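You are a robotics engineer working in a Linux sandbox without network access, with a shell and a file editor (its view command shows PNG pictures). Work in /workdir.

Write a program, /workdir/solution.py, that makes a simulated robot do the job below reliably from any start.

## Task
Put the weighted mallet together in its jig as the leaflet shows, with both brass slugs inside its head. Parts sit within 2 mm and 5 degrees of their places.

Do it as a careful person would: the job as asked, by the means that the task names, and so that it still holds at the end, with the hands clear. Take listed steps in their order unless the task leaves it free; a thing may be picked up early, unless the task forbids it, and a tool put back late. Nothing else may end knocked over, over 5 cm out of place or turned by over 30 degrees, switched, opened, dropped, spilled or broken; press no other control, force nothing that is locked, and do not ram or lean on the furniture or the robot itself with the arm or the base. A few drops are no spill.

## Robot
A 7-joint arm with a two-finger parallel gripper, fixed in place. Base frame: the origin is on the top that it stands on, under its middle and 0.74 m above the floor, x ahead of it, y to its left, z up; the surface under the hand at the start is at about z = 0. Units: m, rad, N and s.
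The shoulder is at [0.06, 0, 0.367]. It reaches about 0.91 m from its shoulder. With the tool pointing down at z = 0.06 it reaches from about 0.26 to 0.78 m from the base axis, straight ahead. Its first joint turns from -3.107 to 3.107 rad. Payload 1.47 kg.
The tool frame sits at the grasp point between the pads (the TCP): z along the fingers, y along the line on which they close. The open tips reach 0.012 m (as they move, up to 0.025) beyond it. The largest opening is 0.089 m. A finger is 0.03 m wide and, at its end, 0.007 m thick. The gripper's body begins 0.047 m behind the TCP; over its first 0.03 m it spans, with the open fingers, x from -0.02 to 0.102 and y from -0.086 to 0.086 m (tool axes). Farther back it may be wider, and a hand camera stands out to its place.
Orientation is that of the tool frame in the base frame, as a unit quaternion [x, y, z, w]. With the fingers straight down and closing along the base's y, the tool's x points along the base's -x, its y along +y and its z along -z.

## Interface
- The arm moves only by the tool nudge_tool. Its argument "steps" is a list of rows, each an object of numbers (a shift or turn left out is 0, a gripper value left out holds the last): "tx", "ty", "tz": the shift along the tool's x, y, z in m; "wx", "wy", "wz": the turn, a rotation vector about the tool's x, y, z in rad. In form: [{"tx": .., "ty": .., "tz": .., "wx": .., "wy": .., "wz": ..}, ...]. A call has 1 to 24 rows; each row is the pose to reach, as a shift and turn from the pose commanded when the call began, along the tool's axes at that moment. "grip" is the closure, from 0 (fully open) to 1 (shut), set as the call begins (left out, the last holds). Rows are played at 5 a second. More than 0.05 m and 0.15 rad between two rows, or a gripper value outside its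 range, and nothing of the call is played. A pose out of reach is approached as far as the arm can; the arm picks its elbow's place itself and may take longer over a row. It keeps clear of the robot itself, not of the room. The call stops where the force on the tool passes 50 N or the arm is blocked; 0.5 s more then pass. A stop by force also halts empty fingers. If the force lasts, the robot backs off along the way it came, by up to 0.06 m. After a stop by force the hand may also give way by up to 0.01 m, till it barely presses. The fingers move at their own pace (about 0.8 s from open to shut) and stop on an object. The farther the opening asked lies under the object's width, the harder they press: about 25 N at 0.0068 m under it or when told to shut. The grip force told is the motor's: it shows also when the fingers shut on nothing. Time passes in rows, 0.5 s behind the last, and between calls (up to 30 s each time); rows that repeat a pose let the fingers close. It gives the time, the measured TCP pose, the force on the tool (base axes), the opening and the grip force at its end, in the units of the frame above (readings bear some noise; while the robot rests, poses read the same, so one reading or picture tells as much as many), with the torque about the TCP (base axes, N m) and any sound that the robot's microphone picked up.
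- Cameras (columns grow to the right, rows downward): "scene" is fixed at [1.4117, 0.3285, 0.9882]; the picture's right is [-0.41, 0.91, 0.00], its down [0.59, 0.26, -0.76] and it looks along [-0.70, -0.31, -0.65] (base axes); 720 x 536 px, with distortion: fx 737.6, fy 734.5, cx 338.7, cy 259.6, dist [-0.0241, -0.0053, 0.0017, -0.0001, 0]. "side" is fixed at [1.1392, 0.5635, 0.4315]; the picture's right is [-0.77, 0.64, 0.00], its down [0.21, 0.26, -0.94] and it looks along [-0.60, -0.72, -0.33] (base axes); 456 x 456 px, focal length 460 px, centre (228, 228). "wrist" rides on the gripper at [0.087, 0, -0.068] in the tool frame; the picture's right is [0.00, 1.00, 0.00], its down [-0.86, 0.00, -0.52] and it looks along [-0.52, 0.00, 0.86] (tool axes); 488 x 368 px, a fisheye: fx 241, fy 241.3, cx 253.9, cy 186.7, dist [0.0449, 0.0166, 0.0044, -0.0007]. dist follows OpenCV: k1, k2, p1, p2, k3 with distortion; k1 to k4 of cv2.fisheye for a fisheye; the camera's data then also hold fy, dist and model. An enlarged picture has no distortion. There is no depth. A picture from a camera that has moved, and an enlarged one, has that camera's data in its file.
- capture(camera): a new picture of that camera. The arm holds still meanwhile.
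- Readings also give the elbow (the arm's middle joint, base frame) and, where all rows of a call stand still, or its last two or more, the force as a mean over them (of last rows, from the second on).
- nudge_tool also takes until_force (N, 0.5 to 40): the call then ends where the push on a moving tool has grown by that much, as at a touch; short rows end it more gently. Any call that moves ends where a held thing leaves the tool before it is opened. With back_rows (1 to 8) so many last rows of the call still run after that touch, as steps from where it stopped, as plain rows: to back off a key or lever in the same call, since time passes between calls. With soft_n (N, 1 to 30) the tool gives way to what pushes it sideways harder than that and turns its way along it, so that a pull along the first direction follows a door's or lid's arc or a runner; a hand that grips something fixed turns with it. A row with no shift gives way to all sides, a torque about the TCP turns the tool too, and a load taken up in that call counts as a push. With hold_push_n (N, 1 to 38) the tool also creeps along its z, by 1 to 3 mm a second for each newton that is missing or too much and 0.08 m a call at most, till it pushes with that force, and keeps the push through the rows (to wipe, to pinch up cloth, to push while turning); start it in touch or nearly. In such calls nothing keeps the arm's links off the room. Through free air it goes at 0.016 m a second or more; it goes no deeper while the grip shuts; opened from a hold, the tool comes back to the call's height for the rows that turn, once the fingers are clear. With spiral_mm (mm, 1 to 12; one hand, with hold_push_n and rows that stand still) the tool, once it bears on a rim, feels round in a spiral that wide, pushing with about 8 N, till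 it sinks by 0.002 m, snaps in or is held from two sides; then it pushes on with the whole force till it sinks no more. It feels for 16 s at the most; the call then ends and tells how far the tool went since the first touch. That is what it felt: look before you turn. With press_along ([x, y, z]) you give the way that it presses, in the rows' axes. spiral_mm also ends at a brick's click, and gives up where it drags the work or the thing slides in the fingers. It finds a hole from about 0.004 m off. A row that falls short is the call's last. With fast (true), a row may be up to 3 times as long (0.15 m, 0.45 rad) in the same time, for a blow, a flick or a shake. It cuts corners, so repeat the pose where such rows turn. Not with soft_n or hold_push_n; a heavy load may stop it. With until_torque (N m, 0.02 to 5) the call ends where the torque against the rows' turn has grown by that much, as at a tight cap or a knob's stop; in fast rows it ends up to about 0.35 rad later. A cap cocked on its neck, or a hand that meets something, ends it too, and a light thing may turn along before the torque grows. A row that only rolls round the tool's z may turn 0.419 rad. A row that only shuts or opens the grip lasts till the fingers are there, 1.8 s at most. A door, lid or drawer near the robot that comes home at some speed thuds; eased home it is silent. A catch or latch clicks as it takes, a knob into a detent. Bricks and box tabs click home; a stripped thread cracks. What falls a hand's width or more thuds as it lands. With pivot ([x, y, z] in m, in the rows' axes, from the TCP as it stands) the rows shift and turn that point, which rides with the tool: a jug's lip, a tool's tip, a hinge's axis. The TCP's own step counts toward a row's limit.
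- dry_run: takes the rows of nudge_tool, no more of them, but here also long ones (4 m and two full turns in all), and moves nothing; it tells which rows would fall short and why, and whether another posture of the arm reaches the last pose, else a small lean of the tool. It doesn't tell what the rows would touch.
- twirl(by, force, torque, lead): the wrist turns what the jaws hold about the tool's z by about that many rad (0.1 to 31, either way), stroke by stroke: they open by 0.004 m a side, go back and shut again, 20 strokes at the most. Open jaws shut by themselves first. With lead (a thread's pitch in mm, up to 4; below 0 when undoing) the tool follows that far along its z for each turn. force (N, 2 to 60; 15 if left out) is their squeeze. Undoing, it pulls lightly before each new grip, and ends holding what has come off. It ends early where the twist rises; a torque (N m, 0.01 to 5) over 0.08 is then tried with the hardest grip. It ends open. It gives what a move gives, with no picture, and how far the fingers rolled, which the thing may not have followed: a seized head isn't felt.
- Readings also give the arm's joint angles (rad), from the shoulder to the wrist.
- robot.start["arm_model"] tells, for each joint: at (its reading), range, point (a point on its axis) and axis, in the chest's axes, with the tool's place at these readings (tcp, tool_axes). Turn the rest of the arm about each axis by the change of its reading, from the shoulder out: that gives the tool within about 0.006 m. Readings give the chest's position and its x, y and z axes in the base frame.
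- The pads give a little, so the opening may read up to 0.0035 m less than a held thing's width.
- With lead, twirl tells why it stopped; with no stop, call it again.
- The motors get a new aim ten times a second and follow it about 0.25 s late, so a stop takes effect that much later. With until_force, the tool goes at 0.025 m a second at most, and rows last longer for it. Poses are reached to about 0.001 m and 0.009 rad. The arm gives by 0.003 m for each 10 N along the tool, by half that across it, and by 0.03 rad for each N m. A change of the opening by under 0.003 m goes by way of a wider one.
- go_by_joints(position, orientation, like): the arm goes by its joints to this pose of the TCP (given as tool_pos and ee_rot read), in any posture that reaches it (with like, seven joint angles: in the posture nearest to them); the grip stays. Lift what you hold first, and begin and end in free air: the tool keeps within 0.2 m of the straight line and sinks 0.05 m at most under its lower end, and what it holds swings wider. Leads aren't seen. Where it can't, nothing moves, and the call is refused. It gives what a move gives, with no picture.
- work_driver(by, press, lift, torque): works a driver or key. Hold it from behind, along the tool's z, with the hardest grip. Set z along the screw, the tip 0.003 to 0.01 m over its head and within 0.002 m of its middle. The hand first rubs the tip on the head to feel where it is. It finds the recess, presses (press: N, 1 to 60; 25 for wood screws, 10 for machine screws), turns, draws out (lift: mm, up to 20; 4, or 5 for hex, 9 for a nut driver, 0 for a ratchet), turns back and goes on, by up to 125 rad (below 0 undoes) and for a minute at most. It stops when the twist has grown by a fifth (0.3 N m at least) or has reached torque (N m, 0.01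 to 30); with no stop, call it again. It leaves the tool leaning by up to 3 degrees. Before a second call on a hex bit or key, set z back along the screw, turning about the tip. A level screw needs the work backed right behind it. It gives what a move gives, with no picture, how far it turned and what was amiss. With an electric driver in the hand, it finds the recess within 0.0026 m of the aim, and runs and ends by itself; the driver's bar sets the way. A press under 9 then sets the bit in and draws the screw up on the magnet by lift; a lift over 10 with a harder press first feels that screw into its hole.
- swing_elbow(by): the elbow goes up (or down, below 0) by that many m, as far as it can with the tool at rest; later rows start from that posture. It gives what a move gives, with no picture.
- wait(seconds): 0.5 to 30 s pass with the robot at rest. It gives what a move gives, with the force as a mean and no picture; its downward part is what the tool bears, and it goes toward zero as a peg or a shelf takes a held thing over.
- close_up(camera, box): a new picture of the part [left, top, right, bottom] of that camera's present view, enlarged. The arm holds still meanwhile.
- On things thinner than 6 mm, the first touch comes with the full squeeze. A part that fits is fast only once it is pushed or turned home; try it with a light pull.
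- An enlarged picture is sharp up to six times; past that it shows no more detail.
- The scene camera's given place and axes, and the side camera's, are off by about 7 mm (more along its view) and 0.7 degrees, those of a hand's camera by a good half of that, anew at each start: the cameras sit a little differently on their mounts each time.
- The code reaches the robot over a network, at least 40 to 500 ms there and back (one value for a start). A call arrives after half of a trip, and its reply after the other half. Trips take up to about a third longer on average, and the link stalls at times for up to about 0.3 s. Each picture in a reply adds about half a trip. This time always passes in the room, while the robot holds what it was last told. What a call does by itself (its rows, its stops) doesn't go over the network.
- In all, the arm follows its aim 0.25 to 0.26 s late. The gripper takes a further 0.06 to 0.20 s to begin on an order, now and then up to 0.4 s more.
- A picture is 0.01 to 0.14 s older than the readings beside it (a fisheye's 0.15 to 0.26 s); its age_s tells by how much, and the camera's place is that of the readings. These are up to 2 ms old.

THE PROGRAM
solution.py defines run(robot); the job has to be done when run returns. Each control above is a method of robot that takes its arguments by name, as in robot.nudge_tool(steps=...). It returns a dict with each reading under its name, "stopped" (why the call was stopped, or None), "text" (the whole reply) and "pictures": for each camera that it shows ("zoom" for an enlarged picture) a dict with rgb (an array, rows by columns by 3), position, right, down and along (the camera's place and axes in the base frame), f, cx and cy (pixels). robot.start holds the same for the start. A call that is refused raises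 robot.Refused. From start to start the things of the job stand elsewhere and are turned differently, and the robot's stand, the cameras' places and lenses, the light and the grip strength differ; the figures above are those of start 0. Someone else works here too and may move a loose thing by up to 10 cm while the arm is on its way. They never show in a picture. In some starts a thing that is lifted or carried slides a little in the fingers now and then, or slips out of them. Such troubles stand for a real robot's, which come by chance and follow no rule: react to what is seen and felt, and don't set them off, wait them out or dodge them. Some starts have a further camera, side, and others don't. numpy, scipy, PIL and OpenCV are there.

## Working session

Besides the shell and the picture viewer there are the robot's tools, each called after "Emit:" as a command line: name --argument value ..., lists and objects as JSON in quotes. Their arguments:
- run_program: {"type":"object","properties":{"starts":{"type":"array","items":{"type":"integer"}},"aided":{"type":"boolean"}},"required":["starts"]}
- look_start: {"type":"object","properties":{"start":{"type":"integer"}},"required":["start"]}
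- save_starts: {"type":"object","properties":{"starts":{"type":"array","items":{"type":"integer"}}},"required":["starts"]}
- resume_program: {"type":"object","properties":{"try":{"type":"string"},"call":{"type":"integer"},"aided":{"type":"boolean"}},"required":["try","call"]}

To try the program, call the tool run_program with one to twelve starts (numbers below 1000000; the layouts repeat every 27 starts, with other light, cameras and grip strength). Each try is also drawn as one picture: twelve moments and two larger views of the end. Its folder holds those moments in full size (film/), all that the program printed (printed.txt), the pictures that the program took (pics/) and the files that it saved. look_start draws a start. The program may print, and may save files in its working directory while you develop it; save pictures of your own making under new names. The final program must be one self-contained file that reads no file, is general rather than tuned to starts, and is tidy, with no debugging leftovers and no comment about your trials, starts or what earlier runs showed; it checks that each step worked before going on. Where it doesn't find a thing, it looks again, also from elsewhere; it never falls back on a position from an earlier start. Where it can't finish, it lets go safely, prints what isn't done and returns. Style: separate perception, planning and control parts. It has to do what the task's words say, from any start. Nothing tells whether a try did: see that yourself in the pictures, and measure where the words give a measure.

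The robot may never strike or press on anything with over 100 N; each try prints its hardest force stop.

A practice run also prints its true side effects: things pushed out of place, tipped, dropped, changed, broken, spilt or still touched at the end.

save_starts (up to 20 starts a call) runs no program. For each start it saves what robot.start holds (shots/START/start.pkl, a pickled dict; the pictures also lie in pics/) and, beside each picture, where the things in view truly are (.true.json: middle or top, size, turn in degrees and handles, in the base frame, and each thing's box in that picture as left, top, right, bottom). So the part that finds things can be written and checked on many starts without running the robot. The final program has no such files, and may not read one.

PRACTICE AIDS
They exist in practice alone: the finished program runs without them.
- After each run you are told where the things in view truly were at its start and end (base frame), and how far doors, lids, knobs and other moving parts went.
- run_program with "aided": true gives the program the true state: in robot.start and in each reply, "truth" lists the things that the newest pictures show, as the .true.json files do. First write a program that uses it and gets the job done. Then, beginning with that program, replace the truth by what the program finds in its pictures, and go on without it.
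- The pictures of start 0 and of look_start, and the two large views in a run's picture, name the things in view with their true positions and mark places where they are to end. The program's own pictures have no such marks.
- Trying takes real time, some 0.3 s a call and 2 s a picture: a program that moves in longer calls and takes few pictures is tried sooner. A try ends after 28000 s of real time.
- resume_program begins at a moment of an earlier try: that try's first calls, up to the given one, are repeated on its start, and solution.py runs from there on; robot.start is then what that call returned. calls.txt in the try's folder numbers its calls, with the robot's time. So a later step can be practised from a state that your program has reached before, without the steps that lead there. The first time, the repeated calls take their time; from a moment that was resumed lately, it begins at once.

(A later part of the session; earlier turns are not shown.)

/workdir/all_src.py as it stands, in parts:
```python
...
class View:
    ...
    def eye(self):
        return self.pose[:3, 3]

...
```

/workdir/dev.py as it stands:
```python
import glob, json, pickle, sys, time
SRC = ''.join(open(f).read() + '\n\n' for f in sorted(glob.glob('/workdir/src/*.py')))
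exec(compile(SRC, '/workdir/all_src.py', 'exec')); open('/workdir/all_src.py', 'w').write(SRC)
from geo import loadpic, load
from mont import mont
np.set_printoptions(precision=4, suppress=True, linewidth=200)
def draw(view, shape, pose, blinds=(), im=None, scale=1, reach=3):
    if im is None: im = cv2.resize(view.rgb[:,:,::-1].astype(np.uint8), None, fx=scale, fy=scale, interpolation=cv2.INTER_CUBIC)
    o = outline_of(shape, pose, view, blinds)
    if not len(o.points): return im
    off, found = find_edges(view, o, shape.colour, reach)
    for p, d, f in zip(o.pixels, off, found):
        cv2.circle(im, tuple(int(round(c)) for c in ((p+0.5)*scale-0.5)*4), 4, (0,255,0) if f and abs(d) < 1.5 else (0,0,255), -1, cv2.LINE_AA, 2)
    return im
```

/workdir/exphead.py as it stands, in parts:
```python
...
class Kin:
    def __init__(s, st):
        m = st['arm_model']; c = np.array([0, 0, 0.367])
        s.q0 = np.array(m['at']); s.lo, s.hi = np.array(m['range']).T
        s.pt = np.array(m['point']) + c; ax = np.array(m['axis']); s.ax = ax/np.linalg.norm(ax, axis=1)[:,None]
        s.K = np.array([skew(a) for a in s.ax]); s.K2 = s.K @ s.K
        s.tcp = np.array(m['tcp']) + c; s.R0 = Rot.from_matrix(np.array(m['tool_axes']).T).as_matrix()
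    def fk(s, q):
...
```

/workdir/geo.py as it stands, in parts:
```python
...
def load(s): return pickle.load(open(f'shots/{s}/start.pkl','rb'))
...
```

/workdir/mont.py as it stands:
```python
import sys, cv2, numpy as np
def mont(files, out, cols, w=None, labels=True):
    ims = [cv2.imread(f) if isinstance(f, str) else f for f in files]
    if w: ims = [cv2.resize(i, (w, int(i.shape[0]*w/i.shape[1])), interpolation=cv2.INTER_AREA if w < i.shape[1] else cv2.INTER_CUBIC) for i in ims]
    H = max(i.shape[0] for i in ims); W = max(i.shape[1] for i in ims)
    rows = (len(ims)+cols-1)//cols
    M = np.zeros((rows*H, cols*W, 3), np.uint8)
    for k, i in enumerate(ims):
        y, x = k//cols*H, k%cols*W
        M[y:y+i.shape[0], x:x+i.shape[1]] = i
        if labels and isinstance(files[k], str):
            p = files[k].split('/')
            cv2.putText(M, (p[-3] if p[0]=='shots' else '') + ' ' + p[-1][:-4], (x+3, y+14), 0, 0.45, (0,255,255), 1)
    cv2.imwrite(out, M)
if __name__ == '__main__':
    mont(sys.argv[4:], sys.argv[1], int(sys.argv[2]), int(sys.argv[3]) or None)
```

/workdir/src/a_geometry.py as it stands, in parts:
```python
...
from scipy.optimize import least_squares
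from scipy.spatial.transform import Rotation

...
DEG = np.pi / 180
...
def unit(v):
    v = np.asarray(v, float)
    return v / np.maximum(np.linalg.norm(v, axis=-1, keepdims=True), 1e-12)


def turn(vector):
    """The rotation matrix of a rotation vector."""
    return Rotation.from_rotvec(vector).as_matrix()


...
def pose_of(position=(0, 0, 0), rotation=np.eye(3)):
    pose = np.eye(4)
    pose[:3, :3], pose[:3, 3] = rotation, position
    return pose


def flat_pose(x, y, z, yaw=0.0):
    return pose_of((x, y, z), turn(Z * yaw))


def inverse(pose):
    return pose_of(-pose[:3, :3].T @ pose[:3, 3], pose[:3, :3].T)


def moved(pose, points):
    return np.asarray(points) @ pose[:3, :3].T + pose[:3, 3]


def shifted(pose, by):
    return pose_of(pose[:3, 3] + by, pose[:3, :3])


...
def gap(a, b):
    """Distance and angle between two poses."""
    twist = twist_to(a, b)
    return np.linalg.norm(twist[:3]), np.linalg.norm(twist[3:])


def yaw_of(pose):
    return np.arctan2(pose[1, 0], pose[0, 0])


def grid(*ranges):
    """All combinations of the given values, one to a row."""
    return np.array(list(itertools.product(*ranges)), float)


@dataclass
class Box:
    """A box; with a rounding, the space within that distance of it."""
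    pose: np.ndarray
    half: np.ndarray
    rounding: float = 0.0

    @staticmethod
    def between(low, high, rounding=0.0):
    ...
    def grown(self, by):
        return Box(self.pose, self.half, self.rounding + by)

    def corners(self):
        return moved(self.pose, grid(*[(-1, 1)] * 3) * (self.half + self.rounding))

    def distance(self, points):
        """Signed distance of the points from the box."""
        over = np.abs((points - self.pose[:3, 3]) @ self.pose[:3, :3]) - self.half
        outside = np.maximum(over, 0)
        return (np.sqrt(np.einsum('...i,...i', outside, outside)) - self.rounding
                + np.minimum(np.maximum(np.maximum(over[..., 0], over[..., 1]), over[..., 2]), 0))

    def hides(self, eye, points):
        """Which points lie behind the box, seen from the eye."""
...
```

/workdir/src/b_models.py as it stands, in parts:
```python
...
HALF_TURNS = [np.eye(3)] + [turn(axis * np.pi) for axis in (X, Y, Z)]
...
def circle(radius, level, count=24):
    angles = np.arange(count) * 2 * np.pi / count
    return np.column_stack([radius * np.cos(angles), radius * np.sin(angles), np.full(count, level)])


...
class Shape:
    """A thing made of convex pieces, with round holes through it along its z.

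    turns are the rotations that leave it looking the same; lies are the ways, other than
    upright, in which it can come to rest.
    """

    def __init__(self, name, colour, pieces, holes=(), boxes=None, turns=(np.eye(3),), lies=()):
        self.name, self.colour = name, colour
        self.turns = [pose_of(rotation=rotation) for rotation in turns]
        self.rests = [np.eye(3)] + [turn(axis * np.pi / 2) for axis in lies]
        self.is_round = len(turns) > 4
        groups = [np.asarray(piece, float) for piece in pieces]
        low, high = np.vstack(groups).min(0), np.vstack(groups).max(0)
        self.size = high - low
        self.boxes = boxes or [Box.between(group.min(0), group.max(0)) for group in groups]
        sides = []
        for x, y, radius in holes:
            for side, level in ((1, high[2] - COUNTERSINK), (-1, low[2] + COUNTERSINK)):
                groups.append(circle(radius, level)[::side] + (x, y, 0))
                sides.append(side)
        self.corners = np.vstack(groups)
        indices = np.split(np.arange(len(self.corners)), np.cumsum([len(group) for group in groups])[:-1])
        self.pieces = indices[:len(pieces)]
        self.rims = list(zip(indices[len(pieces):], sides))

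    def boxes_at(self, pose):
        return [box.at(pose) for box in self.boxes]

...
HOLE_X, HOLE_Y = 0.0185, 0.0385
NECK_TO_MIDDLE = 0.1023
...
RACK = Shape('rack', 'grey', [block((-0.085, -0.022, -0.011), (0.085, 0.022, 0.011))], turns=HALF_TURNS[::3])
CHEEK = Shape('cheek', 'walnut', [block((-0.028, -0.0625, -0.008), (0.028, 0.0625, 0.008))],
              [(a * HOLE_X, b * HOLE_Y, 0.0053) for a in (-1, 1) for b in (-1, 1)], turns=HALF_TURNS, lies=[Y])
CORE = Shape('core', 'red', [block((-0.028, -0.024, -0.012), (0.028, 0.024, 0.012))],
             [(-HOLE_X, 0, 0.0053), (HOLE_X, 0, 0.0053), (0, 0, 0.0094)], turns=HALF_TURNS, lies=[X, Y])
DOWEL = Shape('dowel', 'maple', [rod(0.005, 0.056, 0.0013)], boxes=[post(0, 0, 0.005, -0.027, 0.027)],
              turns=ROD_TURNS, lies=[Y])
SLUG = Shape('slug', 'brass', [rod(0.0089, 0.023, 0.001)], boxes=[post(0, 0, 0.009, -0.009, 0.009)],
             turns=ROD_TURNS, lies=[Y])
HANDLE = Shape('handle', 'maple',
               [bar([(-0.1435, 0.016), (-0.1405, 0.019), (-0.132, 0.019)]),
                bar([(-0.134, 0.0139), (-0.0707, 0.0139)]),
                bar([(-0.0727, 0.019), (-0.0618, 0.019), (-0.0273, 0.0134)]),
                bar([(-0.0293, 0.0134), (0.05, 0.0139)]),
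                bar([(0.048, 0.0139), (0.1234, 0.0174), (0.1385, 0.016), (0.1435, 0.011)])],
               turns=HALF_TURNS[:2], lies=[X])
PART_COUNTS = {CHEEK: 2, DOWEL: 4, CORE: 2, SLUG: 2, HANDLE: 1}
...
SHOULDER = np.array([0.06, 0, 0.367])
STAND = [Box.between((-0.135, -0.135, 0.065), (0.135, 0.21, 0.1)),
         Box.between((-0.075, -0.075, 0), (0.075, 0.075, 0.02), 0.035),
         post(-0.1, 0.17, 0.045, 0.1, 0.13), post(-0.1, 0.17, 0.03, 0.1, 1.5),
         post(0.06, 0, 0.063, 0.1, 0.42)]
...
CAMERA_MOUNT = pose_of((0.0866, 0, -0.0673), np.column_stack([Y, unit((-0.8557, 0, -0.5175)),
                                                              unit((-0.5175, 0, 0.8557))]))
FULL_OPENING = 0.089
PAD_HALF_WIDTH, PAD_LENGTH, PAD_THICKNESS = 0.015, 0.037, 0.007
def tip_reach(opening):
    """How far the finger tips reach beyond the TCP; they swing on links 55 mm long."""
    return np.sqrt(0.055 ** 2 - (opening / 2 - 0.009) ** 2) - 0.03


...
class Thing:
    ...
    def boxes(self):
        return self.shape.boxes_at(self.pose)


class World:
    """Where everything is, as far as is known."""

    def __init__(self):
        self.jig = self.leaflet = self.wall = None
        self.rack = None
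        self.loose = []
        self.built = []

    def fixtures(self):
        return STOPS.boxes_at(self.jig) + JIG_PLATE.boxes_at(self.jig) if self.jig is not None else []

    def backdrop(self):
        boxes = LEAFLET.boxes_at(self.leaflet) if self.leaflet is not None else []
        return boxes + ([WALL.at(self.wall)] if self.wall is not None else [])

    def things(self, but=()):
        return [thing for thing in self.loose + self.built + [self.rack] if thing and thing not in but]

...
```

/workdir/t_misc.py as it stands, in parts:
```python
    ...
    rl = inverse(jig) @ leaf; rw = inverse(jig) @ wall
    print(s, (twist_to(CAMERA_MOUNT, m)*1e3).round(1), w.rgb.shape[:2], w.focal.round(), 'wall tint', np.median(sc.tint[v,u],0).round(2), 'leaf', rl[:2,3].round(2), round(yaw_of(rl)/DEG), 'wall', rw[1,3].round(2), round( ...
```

```bash
cd /workdir && cat > src/f_kinematics.py <<'E'
# =============================================================================
# Planning: the arm's kinematics and the room that it needs
# =============================================================================

TOOL_DOWN = np.diag([-1.0, 1.0, -1.0])
JOINT_WEIGHTS = np.array([0.6, 0.6, 0.4, 0.4, 0.2, 0.2, 0.1])      # about how far a radian moves the hand
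JOINT_MARGIN = 0.2
CRUISE_LEVEL = 0.072        # on its way, everything stays above the tallest part
CRUISE_MARGIN = 0.008


class Kinematics:
    """Works on many postures at once: joints are arrays of n by 7, poses of n by 4 by 4."""

    def __init__(self, start):
        model, chest = start['arm_model'], np.array(start['chest position'])
        self.known = np.array(model['at'])
        self.low, self.high = np.array(model['range']).T
        self.points, self.axes = np.array(model['point']) + chest, unit(model['axis'])
        self.skews = np.array([np.cross(np.eye(3), axis) for axis in self.axes])
        self.tool = pose_of(model['tcp'] + chest, Rotation.from_matrix(np.transpose(model['tool_axes'])).as_matrix())

    def forward(self, joints):
        """The tool's poses, and a point on each joint's axis with that axis."""
        change = np.atleast_2d(joints) - self.known
        count = len(change)
        rotation, shift = np.tile(np.eye(3), (count, 1, 1)), np.zeros((count, 3))
        points, axes = np.empty((2, count, 7, 3))
        sines, versines = np.sin(change)[..., None, None], 1 - np.cos(change)[..., None, None]
        for k, skew in enumerate(self.skews):
            points[:, k], axes[:, k] = rotation @ self.points[k] + shift, rotation @ self.axes[k]
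            rotation = rotation @ (np.eye(3) + sines[:, k] * skew + versines[:, k] * (skew @ skew))
            shift = points[:, k] - rotation @ self.points[k]
        tools = np.tile(np.eye(4), (count, 1, 1))
        tools[:, :3, :3], tools[:, :3, 3] = rotation @ self.tool[:3, :3], rotation @ self.tool[:3, 3] + shift
        return tools, points, axes

    def _jacobians(self, joints):
        tools, points, axes = self.forward(joints)
        return tools, np.concatenate([np.cross(axes, tools[:, None, :3, 3] - points), 0.3 * axes], 2).swapaxes(1, 2)

    def solve(self, goals, seeds, rounds=14, wrap=False):
        """Postures near the seeds for these poses of the tool, and which of them get there."""
        joints = np.array(seeds, float)
        for _ in range(rounds):
            tools, jacobians = self._jacobians(joints)
            left = goals[..., :3, :3] @ tools[:, :3, :3].swapaxes(1, 2)
            axis = (left - left.swapaxes(1, 2))[:, [2, 0, 1], [1, 2, 0]] / 2
            angle = np.arctan2(np.linalg.norm(axis, axis=1), (np.trace(left, axis1=1, axis2=2) - 1) / 2)
            error = np.c_[goals[..., :3, 3] - tools[:, :3, 3], 0.3 * unit(axis) * angle[:, None]]
            damped = jacobians @ jacobians.swapaxes(1, 2) + 2e-4 * np.eye(6)
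            step = (jacobians.swapaxes(1, 2) @ np.linalg.solve(damped, error[..., None]))[..., 0]
            joints += step * np.minimum(1, 0.5 / (np.abs(step).max(1, keepdims=True) + 1e-9))
            if wrap:
                joints[:, 6] = (joints[:, 6] + np.pi) % (2 * np.pi) - np.pi
            joints = np.clip(joints, self.low + JOINT_MARGIN, self.high - JOINT_MARGIN)
        return joints, np.linalg.norm(error, axis=1) < 0.0007

    def postures(self, goals):
        """Postures with the elbow up for each pose of the tool: the pose's number and the joints."""
        variants = np.array([(0, 0), (0.4, 0), (-0.4, 0), (0.9, -0.7), (-0.9, 0.7), (0, 1.6), (0, -1.6)])
        numbers = np.repeat(np.arange(len(goals)), 2 * len(variants))
        swivel, forearm = np.tile(variants, (2 * len(goals), 1)).T
        wrist = goals[numbers, :3, 3] - 0.247 * goals[numbers, :3, 2] - SHOULDER
        far = np.clip((np.hypot(wrist[:, 0], wrist[:, 1]) - 0.3) / 0.4, 0, 1)
        seeds = np.column_stack([np.arctan2(wrist[:, 1], wrist[:, 0]) - 0.7 * swivel, 1.2 * far - 0.2, swivel,
                                 2.6 - 1.7 * far, forearm, np.full(len(far), 0.9), np.zeros(len(far))])
        across = self.forward(seeds)[0][:, :3, :2].swapaxes(1, 2) @ goals[numbers, :3, :1]
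        roll = np.arctan2(across[:, 1, 0], across[:, 0, 0])
        other_end = np.tile(np.repeat([False, True], len(variants)), len(goals))
        seeds[:, 6] = np.where(other_end, -2.5 * np.sign(roll), roll)
        useful = ~other_end | (np.abs(roll) > 2)
        joints, reached = self.solve(goals[numbers[useful]], seeds[useful], rounds=24)
        return numbers[useful][reached], joints[reached]

    def strain(self, joints):
        """How awkward the postures are: near a joint's limit, near a dead point or twisted."""
        spare = np.minimum(joints - self.low, self.high - joints)
        weakest = np.linalg.svd(self._jacobians(joints)[1], compute_uv=False)[:, -1]
        return (3 * np.maximum(0.45 - spare, 0).sum(1) + 15 * np.maximum(0.09 - weakest, 0)
                + 0.15 * np.abs(joints[:, [2, 4]]).sum(1))

    def link_balls(self, joints):
        """The tool's poses, and the centres and radii of balls that cover the arm."""
        tools, points, axes = self.forward(joints)
        shoulder, upper, elbow, wrist, flange = (points[:, k] for k in (1, 2, 3, 5, 6))
        knee, knuckle = wrist - 0.22 * axes[:, 4], flange - 0.097 * axes[:, 6]
        balls = [(shoulder + 0.7 * (upper - shoulder), 0.075), (upper, 0.08), (elbow, 0.085),
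                 ((elbow + knee) / 2, 0.07), (knee, 0.06), (wrist + 0.67 * (knee - wrist), 0.06),
                 (wrist + 0.33 * (knee - wrist), 0.07), (wrist, 0.075), (knuckle, 0.06),
                 ((knuckle + flange) / 2, 0.055), (flange, 0.05)]
        return tools, np.stack([centre for centre, _ in balls], 1), np.array([radius for _, radius in balls])


def hand_balls(opening):
    """Rows of (x, y, z, radius) in the tool's frame that cover the hand; all but the fingers with room to spare."""
    half, tip, share = opening / 2, tip_reach(opening), opening / FULL_OPENING
    knuckle = np.array([0, 0.047 + 0.025 * share, -0.045 - 0.022 * share])
    root = np.array([0, half + 0.008, tip - 0.045])
    finger = [(grid(np.linspace(-0.0115, 0.0115, 5), [half + 0.0035], tip - np.linspace(0.0035, 0.0335, 4)), 0.0035),
              (grid((-PAD_HALF_WIDTH, PAD_HALF_WIDTH), (half, half + PAD_THICKNESS), [tip]), 0),
              (grid([0], [half + 0.007], tip - np.array([0.016, 0.026, 0.036])), 0.0075),
              (np.linspace(root, knuckle, 4), 0.016), ([(0, 0.045, -0.08)], 0.024)]
    body = [(grid([0], (-0.035, -0.012, 0.012, 0.035), [-0.067]), 0.025),
            (grid([0], (-0.016, 0.016), (-0.1, -0.135)), 0.043), (grid([-0.04], [0], (-0.095, -0.118)), 0.026),
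            ([(0.086, 0, -0.07)], 0.028), ([(0.07, 0, -0.095), (0.05, 0, -0.117)], 0.018)]
    groups = finger + [(np.multiply(centres, (1, -1, 1)), radius) for centres, radius in finger] + body
    return np.vstack([np.c_[centres, np.full(len(centres), radius)] for centres, radius in groups])


def part_balls(shape, pose):
    """Rows of (x, y, z, radius) that fill a part at this pose."""
    rows = []
    for box in shape.boxes_at(pose):
        half = box.half + box.rounding
        radius = half.min()
        steps = [np.linspace(radius - h, h - radius, min(int(np.ceil(h / radius)), 6)) for h in half]
        rows.append(np.c_[moved(box.pose, grid(*steps)), np.full(np.prod([len(s) for s in steps]), radius)])
    return np.vstack(rows)


class Room:
    """What the robot has to keep clear of."""

    def __init__(self, world, but=(), also=()):
        self.kinematics = None
        self.boxes = [box.grown(0.012) for box in STAND] + [box.grown(0.001) for box in world.fixtures()]
        self.boxes += [box.grown(world.backdrop_doubt) for box in world.backdrop()] + list(also)
        self.boxes += [box.grown(min(thing.doubt, 0.004)) for thing in world.things(but) for box in thing.boxes()]
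        self.bounds = [(box.corners().min(0) - 0.02, box.corners().max(0) + 0.02) for box in self.boxes]

    def clearance(self, centres, radii, floor=0.0):
        """For each of n sets of m balls: how far, up to 0.02 m, it is from all boxes and the floor."""
        room = np.minimum(centres[..., 2] - floor - radii, 0.02)
        radii = np.broadcast_to(radii, room.shape)
        lows, highs = centres - radii[..., None], centres + radii[..., None]
        lowest, highest = lows.min((0, 1)), highs.max((0, 1))
        for box, (low, high) in zip(self.boxes, self.bounds):
            if np.all(lowest < high) and np.all(highest > low):
                near = np.all((lows < high) & (highs > low), axis=2)
                room[near] = np.minimum(room[near], box.distance(centres[near]) - radii[near])
        return room.min(1)

    def for_hand(self, tools, balls, floor=0.0):
        centres = balls[:, :3] @ tools[:, :3, :3].swapaxes(1, 2) + tools[:, None, :3, 3]
        return self.clearance(centres, balls[:, 3], floor)

    def for_arm(self, kinematics, joints):
        return self.clearance(*kinematics.link_balls(joints)[1:], floor=0.005)

    def for_cruise(self, kinematics, joints, balls):
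        tools, centres, radii = kinematics.link_balls(joints)
        return np.minimum(self.for_hand(tools, balls, CRUISE_LEVEL - CRUISE_MARGIN),
                          self.clearance(centres, radii, 0.02)) - CRUISE_MARGIN
E
sed -i '/self.kinematics = None/d' src/f_kinematics.py
cat > src/g_planning.py <<'E'
# =============================================================================
# Planning: holds, ways in and out, routes and places to look from
# =============================================================================

GRASP_PLAY = 0.007      # between each finger and the part, before it is gripped
RELEASE_PLAY = 0.004    # and after it is let go
GRIP_STATIONS = {CHEEK: (0, 0.018, -0.018, 0.035, -0.035), CORE: (0, 0.008, -0.008), DOWEL: (0, 0.016, -0.016),
                 SLUG: (0, 0.006, -0.006), HANDLE: (0, -0.01, 0.015, 0.03)}


@dataclass(eq=False)
class Hold:
    pose: np.ndarray        # of the tool, in the part's frame
    width: float
    cost: float = 0.0
    is_square: bool = True  # the pads lie flat on the part


@dataclass
class Berth:
    """A place of a part, and how far the part has to rise straight up to be free of it."""
    pose: np.ndarray
    rise: float = 0.008
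    floor: float = 0.0


@dataclass(eq=False)
class Access:
    """A way for the hand to come to a part at its berth, or to bring it there."""
    hold: Hold
    part: np.ndarray        # the part's pose, in the one of its like turns that the hold refers to
    path: np.ndarray        # the tool's poses: hovering, at the entry, at the berth
    joints: np.ndarray      # when hovering
    cost: float


def holds_of(shape, pose, leaning=False):
    """Holds for a part that rests in this pose, the best first; leaning adds some that are not square."""
    upright = int(np.abs(pose[2, :3]).argmax())
    up = np.eye(3)[upright] * np.sign(pose[2, upright])
    is_post = shape.is_round and upright == 2
    sides = (1,) if sum(same[upright, upright] > 0.99 for same in shape.turns) > 1 else (1, -1)
    height, holds = shape.waist[upright], []
    for axis in [1] if is_post else [k for k in range(3) if k != upright and shape.waist[k] < 0.07]:
        if shape.is_round and axis == 2:
            continue
        width, lengthwise = shape.waist[axis], np.eye(3)[3 - axis - upright]
        depths = {min(depth, height - (0.0015 if shape.is_round else 0.0025)) for depth in (0.0105, 0.021, 0.03)}
        for side, tilt, depth, station, roll in itertools.product(
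                sides, np.arange(-70, 71, 10) * DEG, depths, [0] if is_post else GRIP_STATIONS[shape],
                np.array([0, 15, -15, 22, -22] if leaning and not shape.is_round else [0]) * DEG):
            if (roll and (abs(tilt) > 31 * DEG or depth < max(depths))) or (not is_post and depth < 0.0106 < height / 1.5):
                continue
            across = np.eye(3)[axis] * side
            rotation = np.column_stack([np.cross(across, -up), across, -up]) @ turn(Y * tilt) @ turn(X * roll)
            span = width * np.cos(roll) + 0.4 * height * abs(np.sin(roll))
            tip = tip_reach(span)
            pad = grid(np.linspace(-1, 1, 15) * PAD_HALF_WIDTH, [0], tip - np.linspace(0, PAD_LENGTH, 19)) @ rotation.T
            level = height / 2 - depth - (pad @ up).min() + (span / 2 + GRASP_PLAY + 0.004) * abs(np.sin(roll))
            touching = pad[pad @ up + level < height / 2]
            if len(touching) < 8:
                continue
            middle = touching.mean(0)
            position = up * level + lengthwise * (station - middle @ lengthwise) - across * (middle @ across)
            cost = (0.6 * (tilt / (30 * DEG)) ** 2 + 40 / len(touching) + 10 * depth * (depth > 0.025)
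                    + abs(station) * (0 if shape.is_round else 25) + 12 * abs(roll))
            holds.append(Hold(pose_of(position, rotation), span, cost, not roll))
    return sorted(holds, key=lambda hold: hold.cost)


def between(poses, step=0.012):
    """Poses in small steps along straight lines through these, which are all turned alike."""
    return np.array([shifted(a, (b[:3, 3] - a[:3, 3]) * share) for a, b in zip(poses, poses[1:])
                     for share in np.linspace(0, 1, int(gap(a, b)[0] / step) + 2)])


class Planner:
    def __init__(self, start, world):
        self.kinematics, self.world = Kinematics(start), world
        self.random = np.random.default_rng(0)

    # ---- taking a part and putting it down

    def accesses(self, shape, berth, hold, room, play):
        """The ways in which the hand can be at the berth with this hold, the best first."""
        parts = berth.pose @ np.array(shape.turns)
        tools = parts @ hold.pose
        wrists = tools[:, :3, 3] - 0.247 * tools[:, :3, 2]
        possible = (tools[:, 2, 2] < -0.3) & (np.linalg.norm(wrists - SHOULDER, axis=1) < 0.73)
        parts, tools = parts[possible], tools[possible]
        shut, opened = hand_balls(hold.width), hand_balls(hold.width + 2 * play)
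        if not len(tools) or min(box.distance(moved(hold.pose, shut[-13:, :3])).__sub__(shut[-13:, 3]).min()
                                 for box in shape.boxes) < 0:
            return []
        hand = np.vstack([shut, opened])
        loaded = np.vstack([opened, part_balls(shape, inverse(hold.pose))])
        spare = room.for_hand(tools, hand, berth.floor + 0.001)
        options = []
        for part, tool, clearance in zip(parts[spare > 0], tools[spare > 0], spare[spare > 0]):
            path = self._way_out(tool, berth.rise, hand, loaded, room)
            if path is not None:
                sideways = room.for_hand(between(path[1:]), hand, -1).min()
                options.append((part, path, 120 * max(0.005 - sideways, 0)))
        return self._with_postures(options, hold, loaded, room) if options else []

    @staticmethod
    def _way_out(tool, rise, hand, loaded, room):
        """Hovering pose, entry and berth for the tool; out of the berth it goes up or back along the fingers."""
        entry = shifted(tool, Z * rise)
        if room.for_hand(between([tool, entry], 0.005), hand).min() < 0:
            return None
        for way in (Z, unit(Z - tool[:3, 2]), -tool[:3, 2]):
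            line = np.array([shifted(entry, way * length) for length in np.arange(0, 0.2, 0.008)])
            is_open = np.cumprod(room.for_hand(line, loaded) > 0).astype(bool)
            is_free = room.for_hand(line, loaded, CRUISE_LEVEL - CRUISE_MARGIN) > CRUISE_MARGIN + 0.003
            if np.any(is_open & is_free):
                return np.array([line[np.argmax(is_open & is_free)], entry, tool])
        return None

    def _with_postures(self, options, hold, loaded, room):
        """Accesses for those options (part's pose, path, cost) along which the arm can follow."""
        paths = np.array([path for _, path, _ in options])
        numbers, joints = self.kinematics.postures(paths[:, 2])
        if not len(numbers):
            return []
        costs, works = np.zeros(len(numbers)), np.ones(len(numbers), bool)
        for stage in (2, 1, 0):
            before = joints
            joints, reached = self.kinematics.solve(paths[numbers, stage], joints, rounds=7)
            works &= reached & (room.for_arm(self.kinematics, joints) > 0) & (np.abs(joints - before).max(1) < 0.7)
            costs = np.maximum(costs, self.kinematics.strain(joints))
        works &= room.for_cruise(self.kinematics, joints, loaded) > 0
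        found = [Access(hold, options[k][0], options[k][1], posture, options[k][2] + cost)
                 for k, posture, cost in zip(numbers[works], joints[works], costs[works])]
        return sorted(found, key=lambda access: access.cost)

    def move(self, thing, berth, joints, leaning=False, barred=()):
        """The best pair of accesses for taking a thing and putting it down at the berth, or None.

        barred are poses of the tool that have proved to be out of reach.
        """
        room, source = Room(self.world, but=[thing]), self.world.berth_of(thing)
        best, lowest = None, np.inf
        for hold in holds_of(thing.shape, thing.pose, leaning):
            if hold.cost > lowest - 0.3:
                break
            places = unbarred(self.accesses(thing.shape, berth, hold, room, RELEASE_PLAY), barred)
            picks = places and unbarred(self.accesses(thing.shape, source, hold, room, GRASP_PLAY), barred)
            for pick, place in itertools.product(picks[:40], places[:12]):
                cost = (hold.cost + pick.cost + place.cost + 0.5 * distance_of(joints, pick.joints)
                        + 0.5 * distance_of(pick.joints, place.joints))
                if cost < lowest:
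                    best, lowest = (pick, place), cost
        return best

    def free_spots(self, thing, is_bench):
        """Berths on the bench, in easy reach and away from all else; the nearest first."""
        room = Room(self.world, but=[thing])
        steps = np.arange(-0.6, 0.61, 0.04)
        places = grid(steps, steps) + SHOULDER[:2]
        places = places[np.abs(np.linalg.norm(places - SHOULDER[:2], axis=1) - 0.49) < 0.15]
        places = places[np.argsort(np.linalg.norm(places - thing.position[:2], axis=1))]
        rest = thing.shape.rests[thing.shape is DOWEL]
        level = -thing.shape.lowest(pose_of(rotation=rest))
        balls = part_balls(thing.shape, pose_of(rotation=rest)) + (0, 0, 0, 0.025)
        for x, y in places:
            for yaw in yaw_of(thing.pose) + np.array([0, 40, -40, 90, -90]) * DEG:
                frame = flat_pose(x, y, level, yaw)
                ground = moved(frame, balls[:, :3])[:, None] * (1, 1, 0) + circle(balls[0, 3] + 0.01, 0, 6)
                if room.for_hand(frame[None], balls, -1)[0] > 0 and is_bench(ground.reshape(-1, 3)):
                    yield Berth(frame @ pose_of(rotation=rest))

    # ---- getting about

    def route(self, start, goal, balls, but=()):
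        """Postures from start to goal between which the joints can move evenly, or None."""
        room = Room(self.world, but)
        ends = np.array([start, goal])
        leeway = np.minimum(room.for_cruise(self.kinematics, ends, balls), 0) - 0.002

        def is_clear(a, b):
            line = np.linspace(nodes[a], nodes[b], int(distance_of(nodes[a], nodes[b]) / 0.015) + 3)
            allowed = min([0] + [leeway[k] for k in (a, b) if k < 2])
            return room.for_cruise(self.kinematics, line, balls).min() >= allowed

        nodes = ends
        for scatter in (0, 0.15, 0.4, 0.8):
            extra = self._waypoints(start, goal, scatter)
            nodes = np.vstack([nodes, extra[room.for_cruise(self.kinematics, extra, balls) > 0.004]])
            lengths = distance_of(nodes[:, None], nodes) + 0.05
            checked = set()
            for _ in range(150):
                earlier = dijkstra(lengths, indices=0, return_predecessors=True)[1]
                if earlier[1] < 0:
                    break
                chain = [1]
                while chain[0]:
                    chain.insert(0, earlier[chain[0]])
                for edge in zip(chain, chain[1:]):
                    if edge not in checked and not is_clear(*edge):
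                        lengths[edge] = lengths[edge[::-1]] = 0
                        break
                    checked.add(edge)
                else:
                    return nodes[chain[1:]]
        return None

    def _waypoints(self, start, goal, scatter):
        """Postures about the direct way, with the hand raised and drawn towards a middle reach."""
        shares, lifts, pulls = grid(np.linspace(0, 1, 5), (0.04, 0.1, 0.2, 0.32), (0, 0.5, 1)).T
        seeds = start + shares[:, None] * (goal - start) + scatter * self.random.normal(size=(len(shares), 7))
        tools = self.kinematics.forward(seeds)[0]
        outward = tools[:, :2, 3] - SHOULDER[:2]
        tools[:, :2, 3] += pulls[:, None] * (0.42 * unit(outward) - outward)
        tools[:, 2, 3] = np.maximum(tools[:, 2, 3], 0.08) + lifts
        return self.kinematics.solve(tools, seeds, rounds=8)[0]

    def lookouts(self, point, heights, balls):
        """Poses of the tool and postures from which the hand's camera looks at the point, unhindered."""
        tools = []
        for height, yaw, tilt in itertools.product(heights, np.arange(0, 360, 20) * DEG, (0, -20 * DEG, 20 * DEG)):
            camera = pose_of(rotation=turn(Z * yaw) @ TOOL_DOWN @ turn(Y * tilt)) @ CAMERA_MOUNT
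            camera[:3, 3] = point + camera[:3, :3] @ unit((0, 0.15, 1)) * -1
            camera[:3, 3] = point + (camera[:3, 3] - point) * height / (camera[2, 3] - point[2])
            if not any(box.hides(camera[:3, 3], point[None])[0] for box in STAND + self.world.backdrop()):
                tools.append(camera @ inverse(CAMERA_MOUNT))
        if not tools:
            return []
        tools = np.array(tools)
        numbers, joints = self.kinematics.postures(tools)
        if not len(numbers):
            return []
        costs = self.kinematics.strain(joints) + 4 * (1 + tools[numbers, 2, 2])
        is_free = Room(self.world).for_cruise(self.kinematics, joints, balls) > 0.005
        return [Lookout(tools[k], posture, cost) for k, posture, cost in zip(numbers[is_free], joints[is_free], costs[is_free])]


@dataclass
class Lookout:
    pose: np.ndarray
    joints: np.ndarray
    cost: float


def distance_of(a, b):
    """About how far the hand travels between two postures."""
    return np.linalg.norm((a - b) * JOINT_WEIGHTS, axis=-1)


def unbarred(accesses, barred):
    return [access for access in accesses
            if not any(np.all(np.array(gap(access.path[-1], pose)) < (0.02, 12 * DEG)) for pose in barred)]
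E
python3 - <<'E'
import re
p='/workdir/src/a_geometry.py'; s=open(p).read()
s=s.replace("from scipy.spatial.transform import Rotation","from scipy.sparse.csgraph import dijkstra\nfrom scipy.spatial.transform import Rotation"); open(p,'w').write(s)
p='/workdir/src/b_models.py'; s=open(p).read()
s=s.replace("""    upright, in which it can come to rest.
""","""    upright, in which it can come to rest; waist is its size where it is gripped.
""")
s=s.replace("turns=(np.eye(3),), lies=()):","turns=(np.eye(3),), lies=(), waist=None):")
s=s.replace("        self.size = high - low\n","        self.size = high - low\n        self.waist = self.size if waist is None else np.array(waist)\n")
s=s.replace("turns=HALF_TURNS[:2], lies=[X])","turns=HALF_TURNS[:2], lies=[X], waist=(0.287, 0.0274, 0.024))")
s=s.replace("""        self.rack = None
""","""        self.backdrop_doubt = 0.06
        self.rack = None
""")
s=s.replace("""class World:""","""@dataclass
class Berth:
    \"\"\"A place of a part, and how far the part has to rise straight up to be free of it.\"\"\"
    pose: np.ndarray
    rise: float = 0.008


class World:""")
s+='''
    def berth_of(self, thing):
        sunk = thing.shape is DOWEL and abs(thing.pose[2, 2]) > 0.7
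        return Berth(thing.pose, 0.024 if sunk else 0.008)
'''
open(p,'w').write(s)
p='/workdir/src/g_planning.py'; s=open(p).read()
s=re.sub(r'@dataclass\nclass Berth:.*?floor: float = 0.0\n\n\n','',s,flags=re.S)
s=s.replace("berth.floor + 0.001","0.001")
open(p,'w').write(s)
E
cat > t_plan.py <<'E'
from dev import *
fix = pickle.load(open('v/fix.pkl','rb'))
def truth(s):
    T = {}
    for f in glob.glob(f'shots/{s}/pics/*.true.json'):
        for t in json.load(open(f))['things']: T[(t['name'].split()[-1], tuple(t['centre']))] = t
    return T
SH = {s.name: s for s in PART_COUNTS}
def world_of(s):
    T = truth(s); W = World(); jig = fix[s][0]; W.jig = flat_pose(*jig[:2,3], 0, round(yaw_of(jig)/DEG/45)*45*DEG); W.backdrop_doubt = 0.01
    W.wall = W.jig @ flat_pose(0, 0.45, 0, 0); W.leaflet = fix[s][1] if s != 19 and s != 5 else W.jig @ flat_pose(.1, .3, 0, 0)
    for (n, c), t in T.items():
        if n == 'leaflet': W.leaflet = flat_pose(c[0], c[1], 0, t['yaw']*DEG)
        if n in SH: W.loose.append(Thing(SH[n], flat_pose(*c, t['yaw']*DEG), 0.001))
    d = np.array([t.position for t in W.loose if t.shape is DOWEL]); w = np.linalg.svd(d-d.mean(0))[2][0]
    W.rack = Thing(RACK, flat_pose(*d.mean(0)[:2], 0.011, np.arctan2(w[1], w[0])), 0.001)
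    return W
STEPS = [(CHEEK,(0,0,.02),.014,0)] + [(DOWEL,(a*HOLE_X,b*HOLE_Y,.04),.022,0) for b in (-1,1) for a in (-1,1)] + [(CORE,(0,b*HOLE_Y,.04),.046,0) for b in (-1,1)] + [(SLUG,(0,b*HOLE_Y,.0395),.018,.013) for b in (-1,1)] + [(HANDLE,(NECK_TO_MIDDLE,0,.04),.03,0), (CHEEK,(0,0,.06),.022,0)]
def tilt(a): return np.arccos(-a.path[2][2,2])/DEG
if __name__ == '__main__':
  for s in map(int, sys.argv[1:]) if len(sys.argv) > 1 else range(20):
    st = load(s); W = world_of(s); P = Planner(st, W); q = np.array(st['joint angles']); line = f'{s}:'; t0 = time.time()
    for shape, at, rise, drop in STEPS:
        c = [t for t in W.loose if t.shape is shape]
        if not c: line += ' none'; continue
        th = c[0]; goal = W.jig @ pose_of(at); berth = Berth(shifted(goal, Z*drop), rise)
        plan = P.move(th, berth, q); tag = ''
        if plan is None:
            for n, spot in zip(range(12), P.free_spots(th, lambda p: True)):
                first = P.move(th, spot, q, leaning=True)
                if first: break
            if first:
                tag = f'[via{n} t{tilt(first[0]):.0f} sq{first[0].hold.is_square:d}]'; th.pose = spot.pose; plan = P.move(th, berth, q)
        if plan is None: line += f' {shape.name[:2]}:FAIL{tag}{th.position[:2].round(2)}'
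        else:
            a, b = plan
            r1 = P.route(q, a.joints, hand_balls(a.hold.width+.014)); r2 = P.route(a.joints, b.joints, np.vstack([hand_balls(a.hold.width), part_balls(shape, inverse(a.hold.pose))]), [th]); q = b.joints
            line += f' {shape.name[:2]}{tag}:{tilt(a):.0f}/{a.cost:.1f}/{b.cost:.1f}/' + ''.join('X' if r is None else str(len(r)) for r in (r1, r2))
        W.loose.remove(th); th.pose = goal; W.built.append(th)
    print(line, 't %.0f' % (time.time()-t0), flush=True)
E
export OMP_NUM_THREADS=1; timeout 500 python3 t_plan.py 0 1 2 3
```

```text
0: ch:0/0.0/0.4/11 do:20/0.1/0.0/11 do:20/0.1/0.0/11 do:20/0.1/0.1/11 do:20/0.1/0.1/11 co:10/0.0/0.4/11 co:0/0.0/0.4/11 sl:30/0.7/0.6/11 sl:10/0.1/0.6/11 ha:40/0.3/0.5/12 ch:20/0.4/0.5/12 t 70
1: ch:0/0.0/0.4/11 do:0/0.1/0.0/11 do:0/0.1/0.0/11 do:0/0.1/0.0/11 do:10/0.1/0.0/11 co:10/0.1/0.4/11 co:0/0.1/0.4/11 sl:10/0.4/0.6/11 sl:10/0.1/0.6/11 ha:10/0.2/0.5/11 ch:30/0.2/0.5/12 t 37
2: ch:10/0.4/0.5/12 do:10/0.1/0.0/11 do:10/0.1/0.0/11 do:10/0.1/0.0/11 do:10/0.1/0.0/11 co:30/0.6/0.8/12 co:0/0.2/0.4/21 sl:0/0.1/0.5/11 sl:10/0.1/0.6/11 ha:10/0.2/0.5/11 ch:30/0.9/0.5/12 t 63
3: ch:0/0.1/0.4/11 do:10/0.1/0.1/11 do:10/0.0/0.1/11 do:10/0.1/0.1/11 do:10/0.1/0.0/11 co:0/0.0/0.4/11 co:0/0.0/0.4/11 sl:50/0.8/0.6/21 sl:20/0.6/0.6/11 ha[via0 t22 sq0]:0/0.0/0.6/11 ch:10/0.2/0.5/12 t 79
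```

```bash
cd /workdir && export OMP_NUM_THREADS=1; (timeout 570 python3 t_plan.py 4 5 6 7 8 9 10 11 > /tmp/p1.txt 2>&1 &  timeout 570 python3 t_plan.py 12 13 14 15 16 17 18 19 > /tmp/p2.txt 2>&1; wait); cat /tmp/p1.txt /tmp/p2.txt
```

```text
4: ch:10/0.3/0.5/11 do:30/0.1/0.0/11 do:30/0.1/0.1/11 do:30/0.2/0.1/11 do:FAIL[0.15 0.18] co:30/0.8/0.4/12 co:0/0.0/0.4/11 sl:10/0.1/0.6/11 sl:30/0.4/0.6/11 ha:0/0.8/0.4/11 ch:0/0.0/0.4/11 t 84
5: ch:0/0.0/0.4/11 do:0/0.1/0.0/11 do:0/0.1/0.0/11 do:0/0.1/0.0/11 do:10/0.1/0.0/11 co:20/0.0/0.4/12 co:10/0.1/0.4/11 sl:20/0.1/0.6/11 sl:10/0.0/0.6/11 ha:0/0.0/0.5/11 ch:0/0.0/0.4/11 t 37
6: ch:20/0.1/0.5/11 do:30/0.0/0.1/11 do:20/0.2/0.0/11 do:20/0.1/0.1/11 do:20/0.1/0.1/11 co:20/0.2/0.4/12 co:0/0.0/0.4/11 sl:30/0.7/0.6/11 sl:0/0.1/0.5/11 ha:10/0.2/0.9/11 ch:0/0.5/0.4/11 t 103
7: ch:10/0.0/0.5/11 do:20/0.2/0.0/11 do:20/0.2/0.0/11 do:20/0.2/0.1/11 do:20/0.1/0.1/11 co:30/0.3/0.7/12 co:10/0.1/0.4/21 sl[via0 t30 sq1]:10/0.0/0.5/11 sl:0/0.4/0.5/11 ha:0/0.2/0.5/11 ch:10/0.0/0.5/11 t 87
8: ch:0/0.0/0.4/11 do:20/0.1/0.0/11 do:20/0.1/0.0/11 do:20/0.1/0.1/11 do:20/0.1/0.1/11 co:30/0.5/0.4/12 co:30/0.5/0.6/22 sl:20/0.1/0.6/21 sl[via0 t40 sq1]:10/0.0/0.6/11 ha:10/0.0/0.0/12 ch:0/0.1/0.4/11 t 88
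/workdir/t_plan.py:19: RuntimeWarning: invalid value encountered in arccos
  def tilt(a): return np.arccos(-a.path[2][2,2])/DEG
9: ch:0/0.0/0.6/11 do:20/0.1/0.0/11 do:10/0.1/0.0/11 do:10/0.1/0.0/11 do:10/0.1/0.0/11 co:0/0.0/0.4/11 co:40/0.8/0.5/12 sl:30/0.5/0.6/11 sl:60/0.7/0.7/21 ha:10/0.0/0.2/21 ch:nan/0.0/0.6/11 t 66
10: ch:10/0.0/0.5/11 do:20/0.1/0.0/11 do:20/0.1/0.0/11 do:10/0.0/0.0/11 do:10/0.1/0.1/11 co:40/0.5/0.5/12 co:10/0.1/0.4/21 sl:10/0.0/0.6/11 sl:20/0.4/0.6/11 ha:20/0.1/0.2/12 ch:nan/0.1/0.4/11 t 74
12: ch:20/0.1/0.9/12 do:20/0.1/0.4/11 do:30/0.1/0.2/11 do:20/0.1/0.0/11 do:20/0.1/0.1/11 co:30/0.1/0.7/11 co:20/0.1/0.5/11 sl:FAIL[via0 t30 sq1][-0.06 -0.32] sl:20/0.7/0.8/11 ha:10/0.0/2.2/13 ch:20/0.1/0.9/11 t 66
13: ch:20/0.1/0.5/11 do:20/0.2/0.0/11 do:20/0.1/0.1/11 do:20/0.1/0.0/11 do:10/0.2/0.0/11 co:20/0.1/0.4/11 co:20/0.1/0.4/11 sl:20/0.1/0.6/11 sl:20/0.1/0.7/11 ha:20/0.2/0.9/11 ch:20/0.1/0.5/12 t 90
14: ch:20/0.2/0.5/21 do:20/0.1/0.0/11 do:20/0.1/0.0/11 do:10/0.1/0.0/11 do:10/0.1/0.0/11 co:20/0.1/0.5/11 co:10/0.0/0.5/11 sl:10/0.1/1.0/11 sl:20/0.2/0.6/11 ha:20/0.0/0.7/11 ch:10/0.1/0.8/11 t 92
15: ch:10/0.0/0.5/11 do:20/0.1/0.0/11 do:20/0.2/0.0/11 do:20/0.3/0.0/11 do:20/0.2/0.0/11 co:20/0.0/0.5/12 co:30/0.3/0.5/22 sl:10/0.0/0.6/11 sl:50/1.4/0.6/21 ha:10/0.3/0.6/22 ch:10/0.1/0.5/11 t 80
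/workdir/t_plan.py:19: RuntimeWarning: invalid value encountered in arccos
  def tilt(a): return np.arccos(-a.path[2][2,2])/DEG
16: ch:nan/0.0/0.4/11 do:20/0.2/0.0/11 do:30/0.1/0.0/11 do:30/0.1/0.1/11 do:30/0.2/0.1/11 co:30/0.7/0.4/12 co:10/0.0/0.4/11 sl:20/0.7/0.6/11 sl:20/0.3/0.6/11 ha:30/0.1/0.8/22 ch:0/0.0/0.4/11 t 78
17: ch:50/1.4/0.5/11 do:30/0.0/0.1/11 do:30/0.1/0.0/11 do:20/0.2/0.1/11 do:20/0.1/0.0/11 co:50/1.4/0.5/22 co:10/0.2/0.4/21 sl:10/0.1/0.6/11 sl:10/0.1/0.6/11 ha:0/0.8/0.6/11 ch:0/0.0/0.4/11 t 103
```

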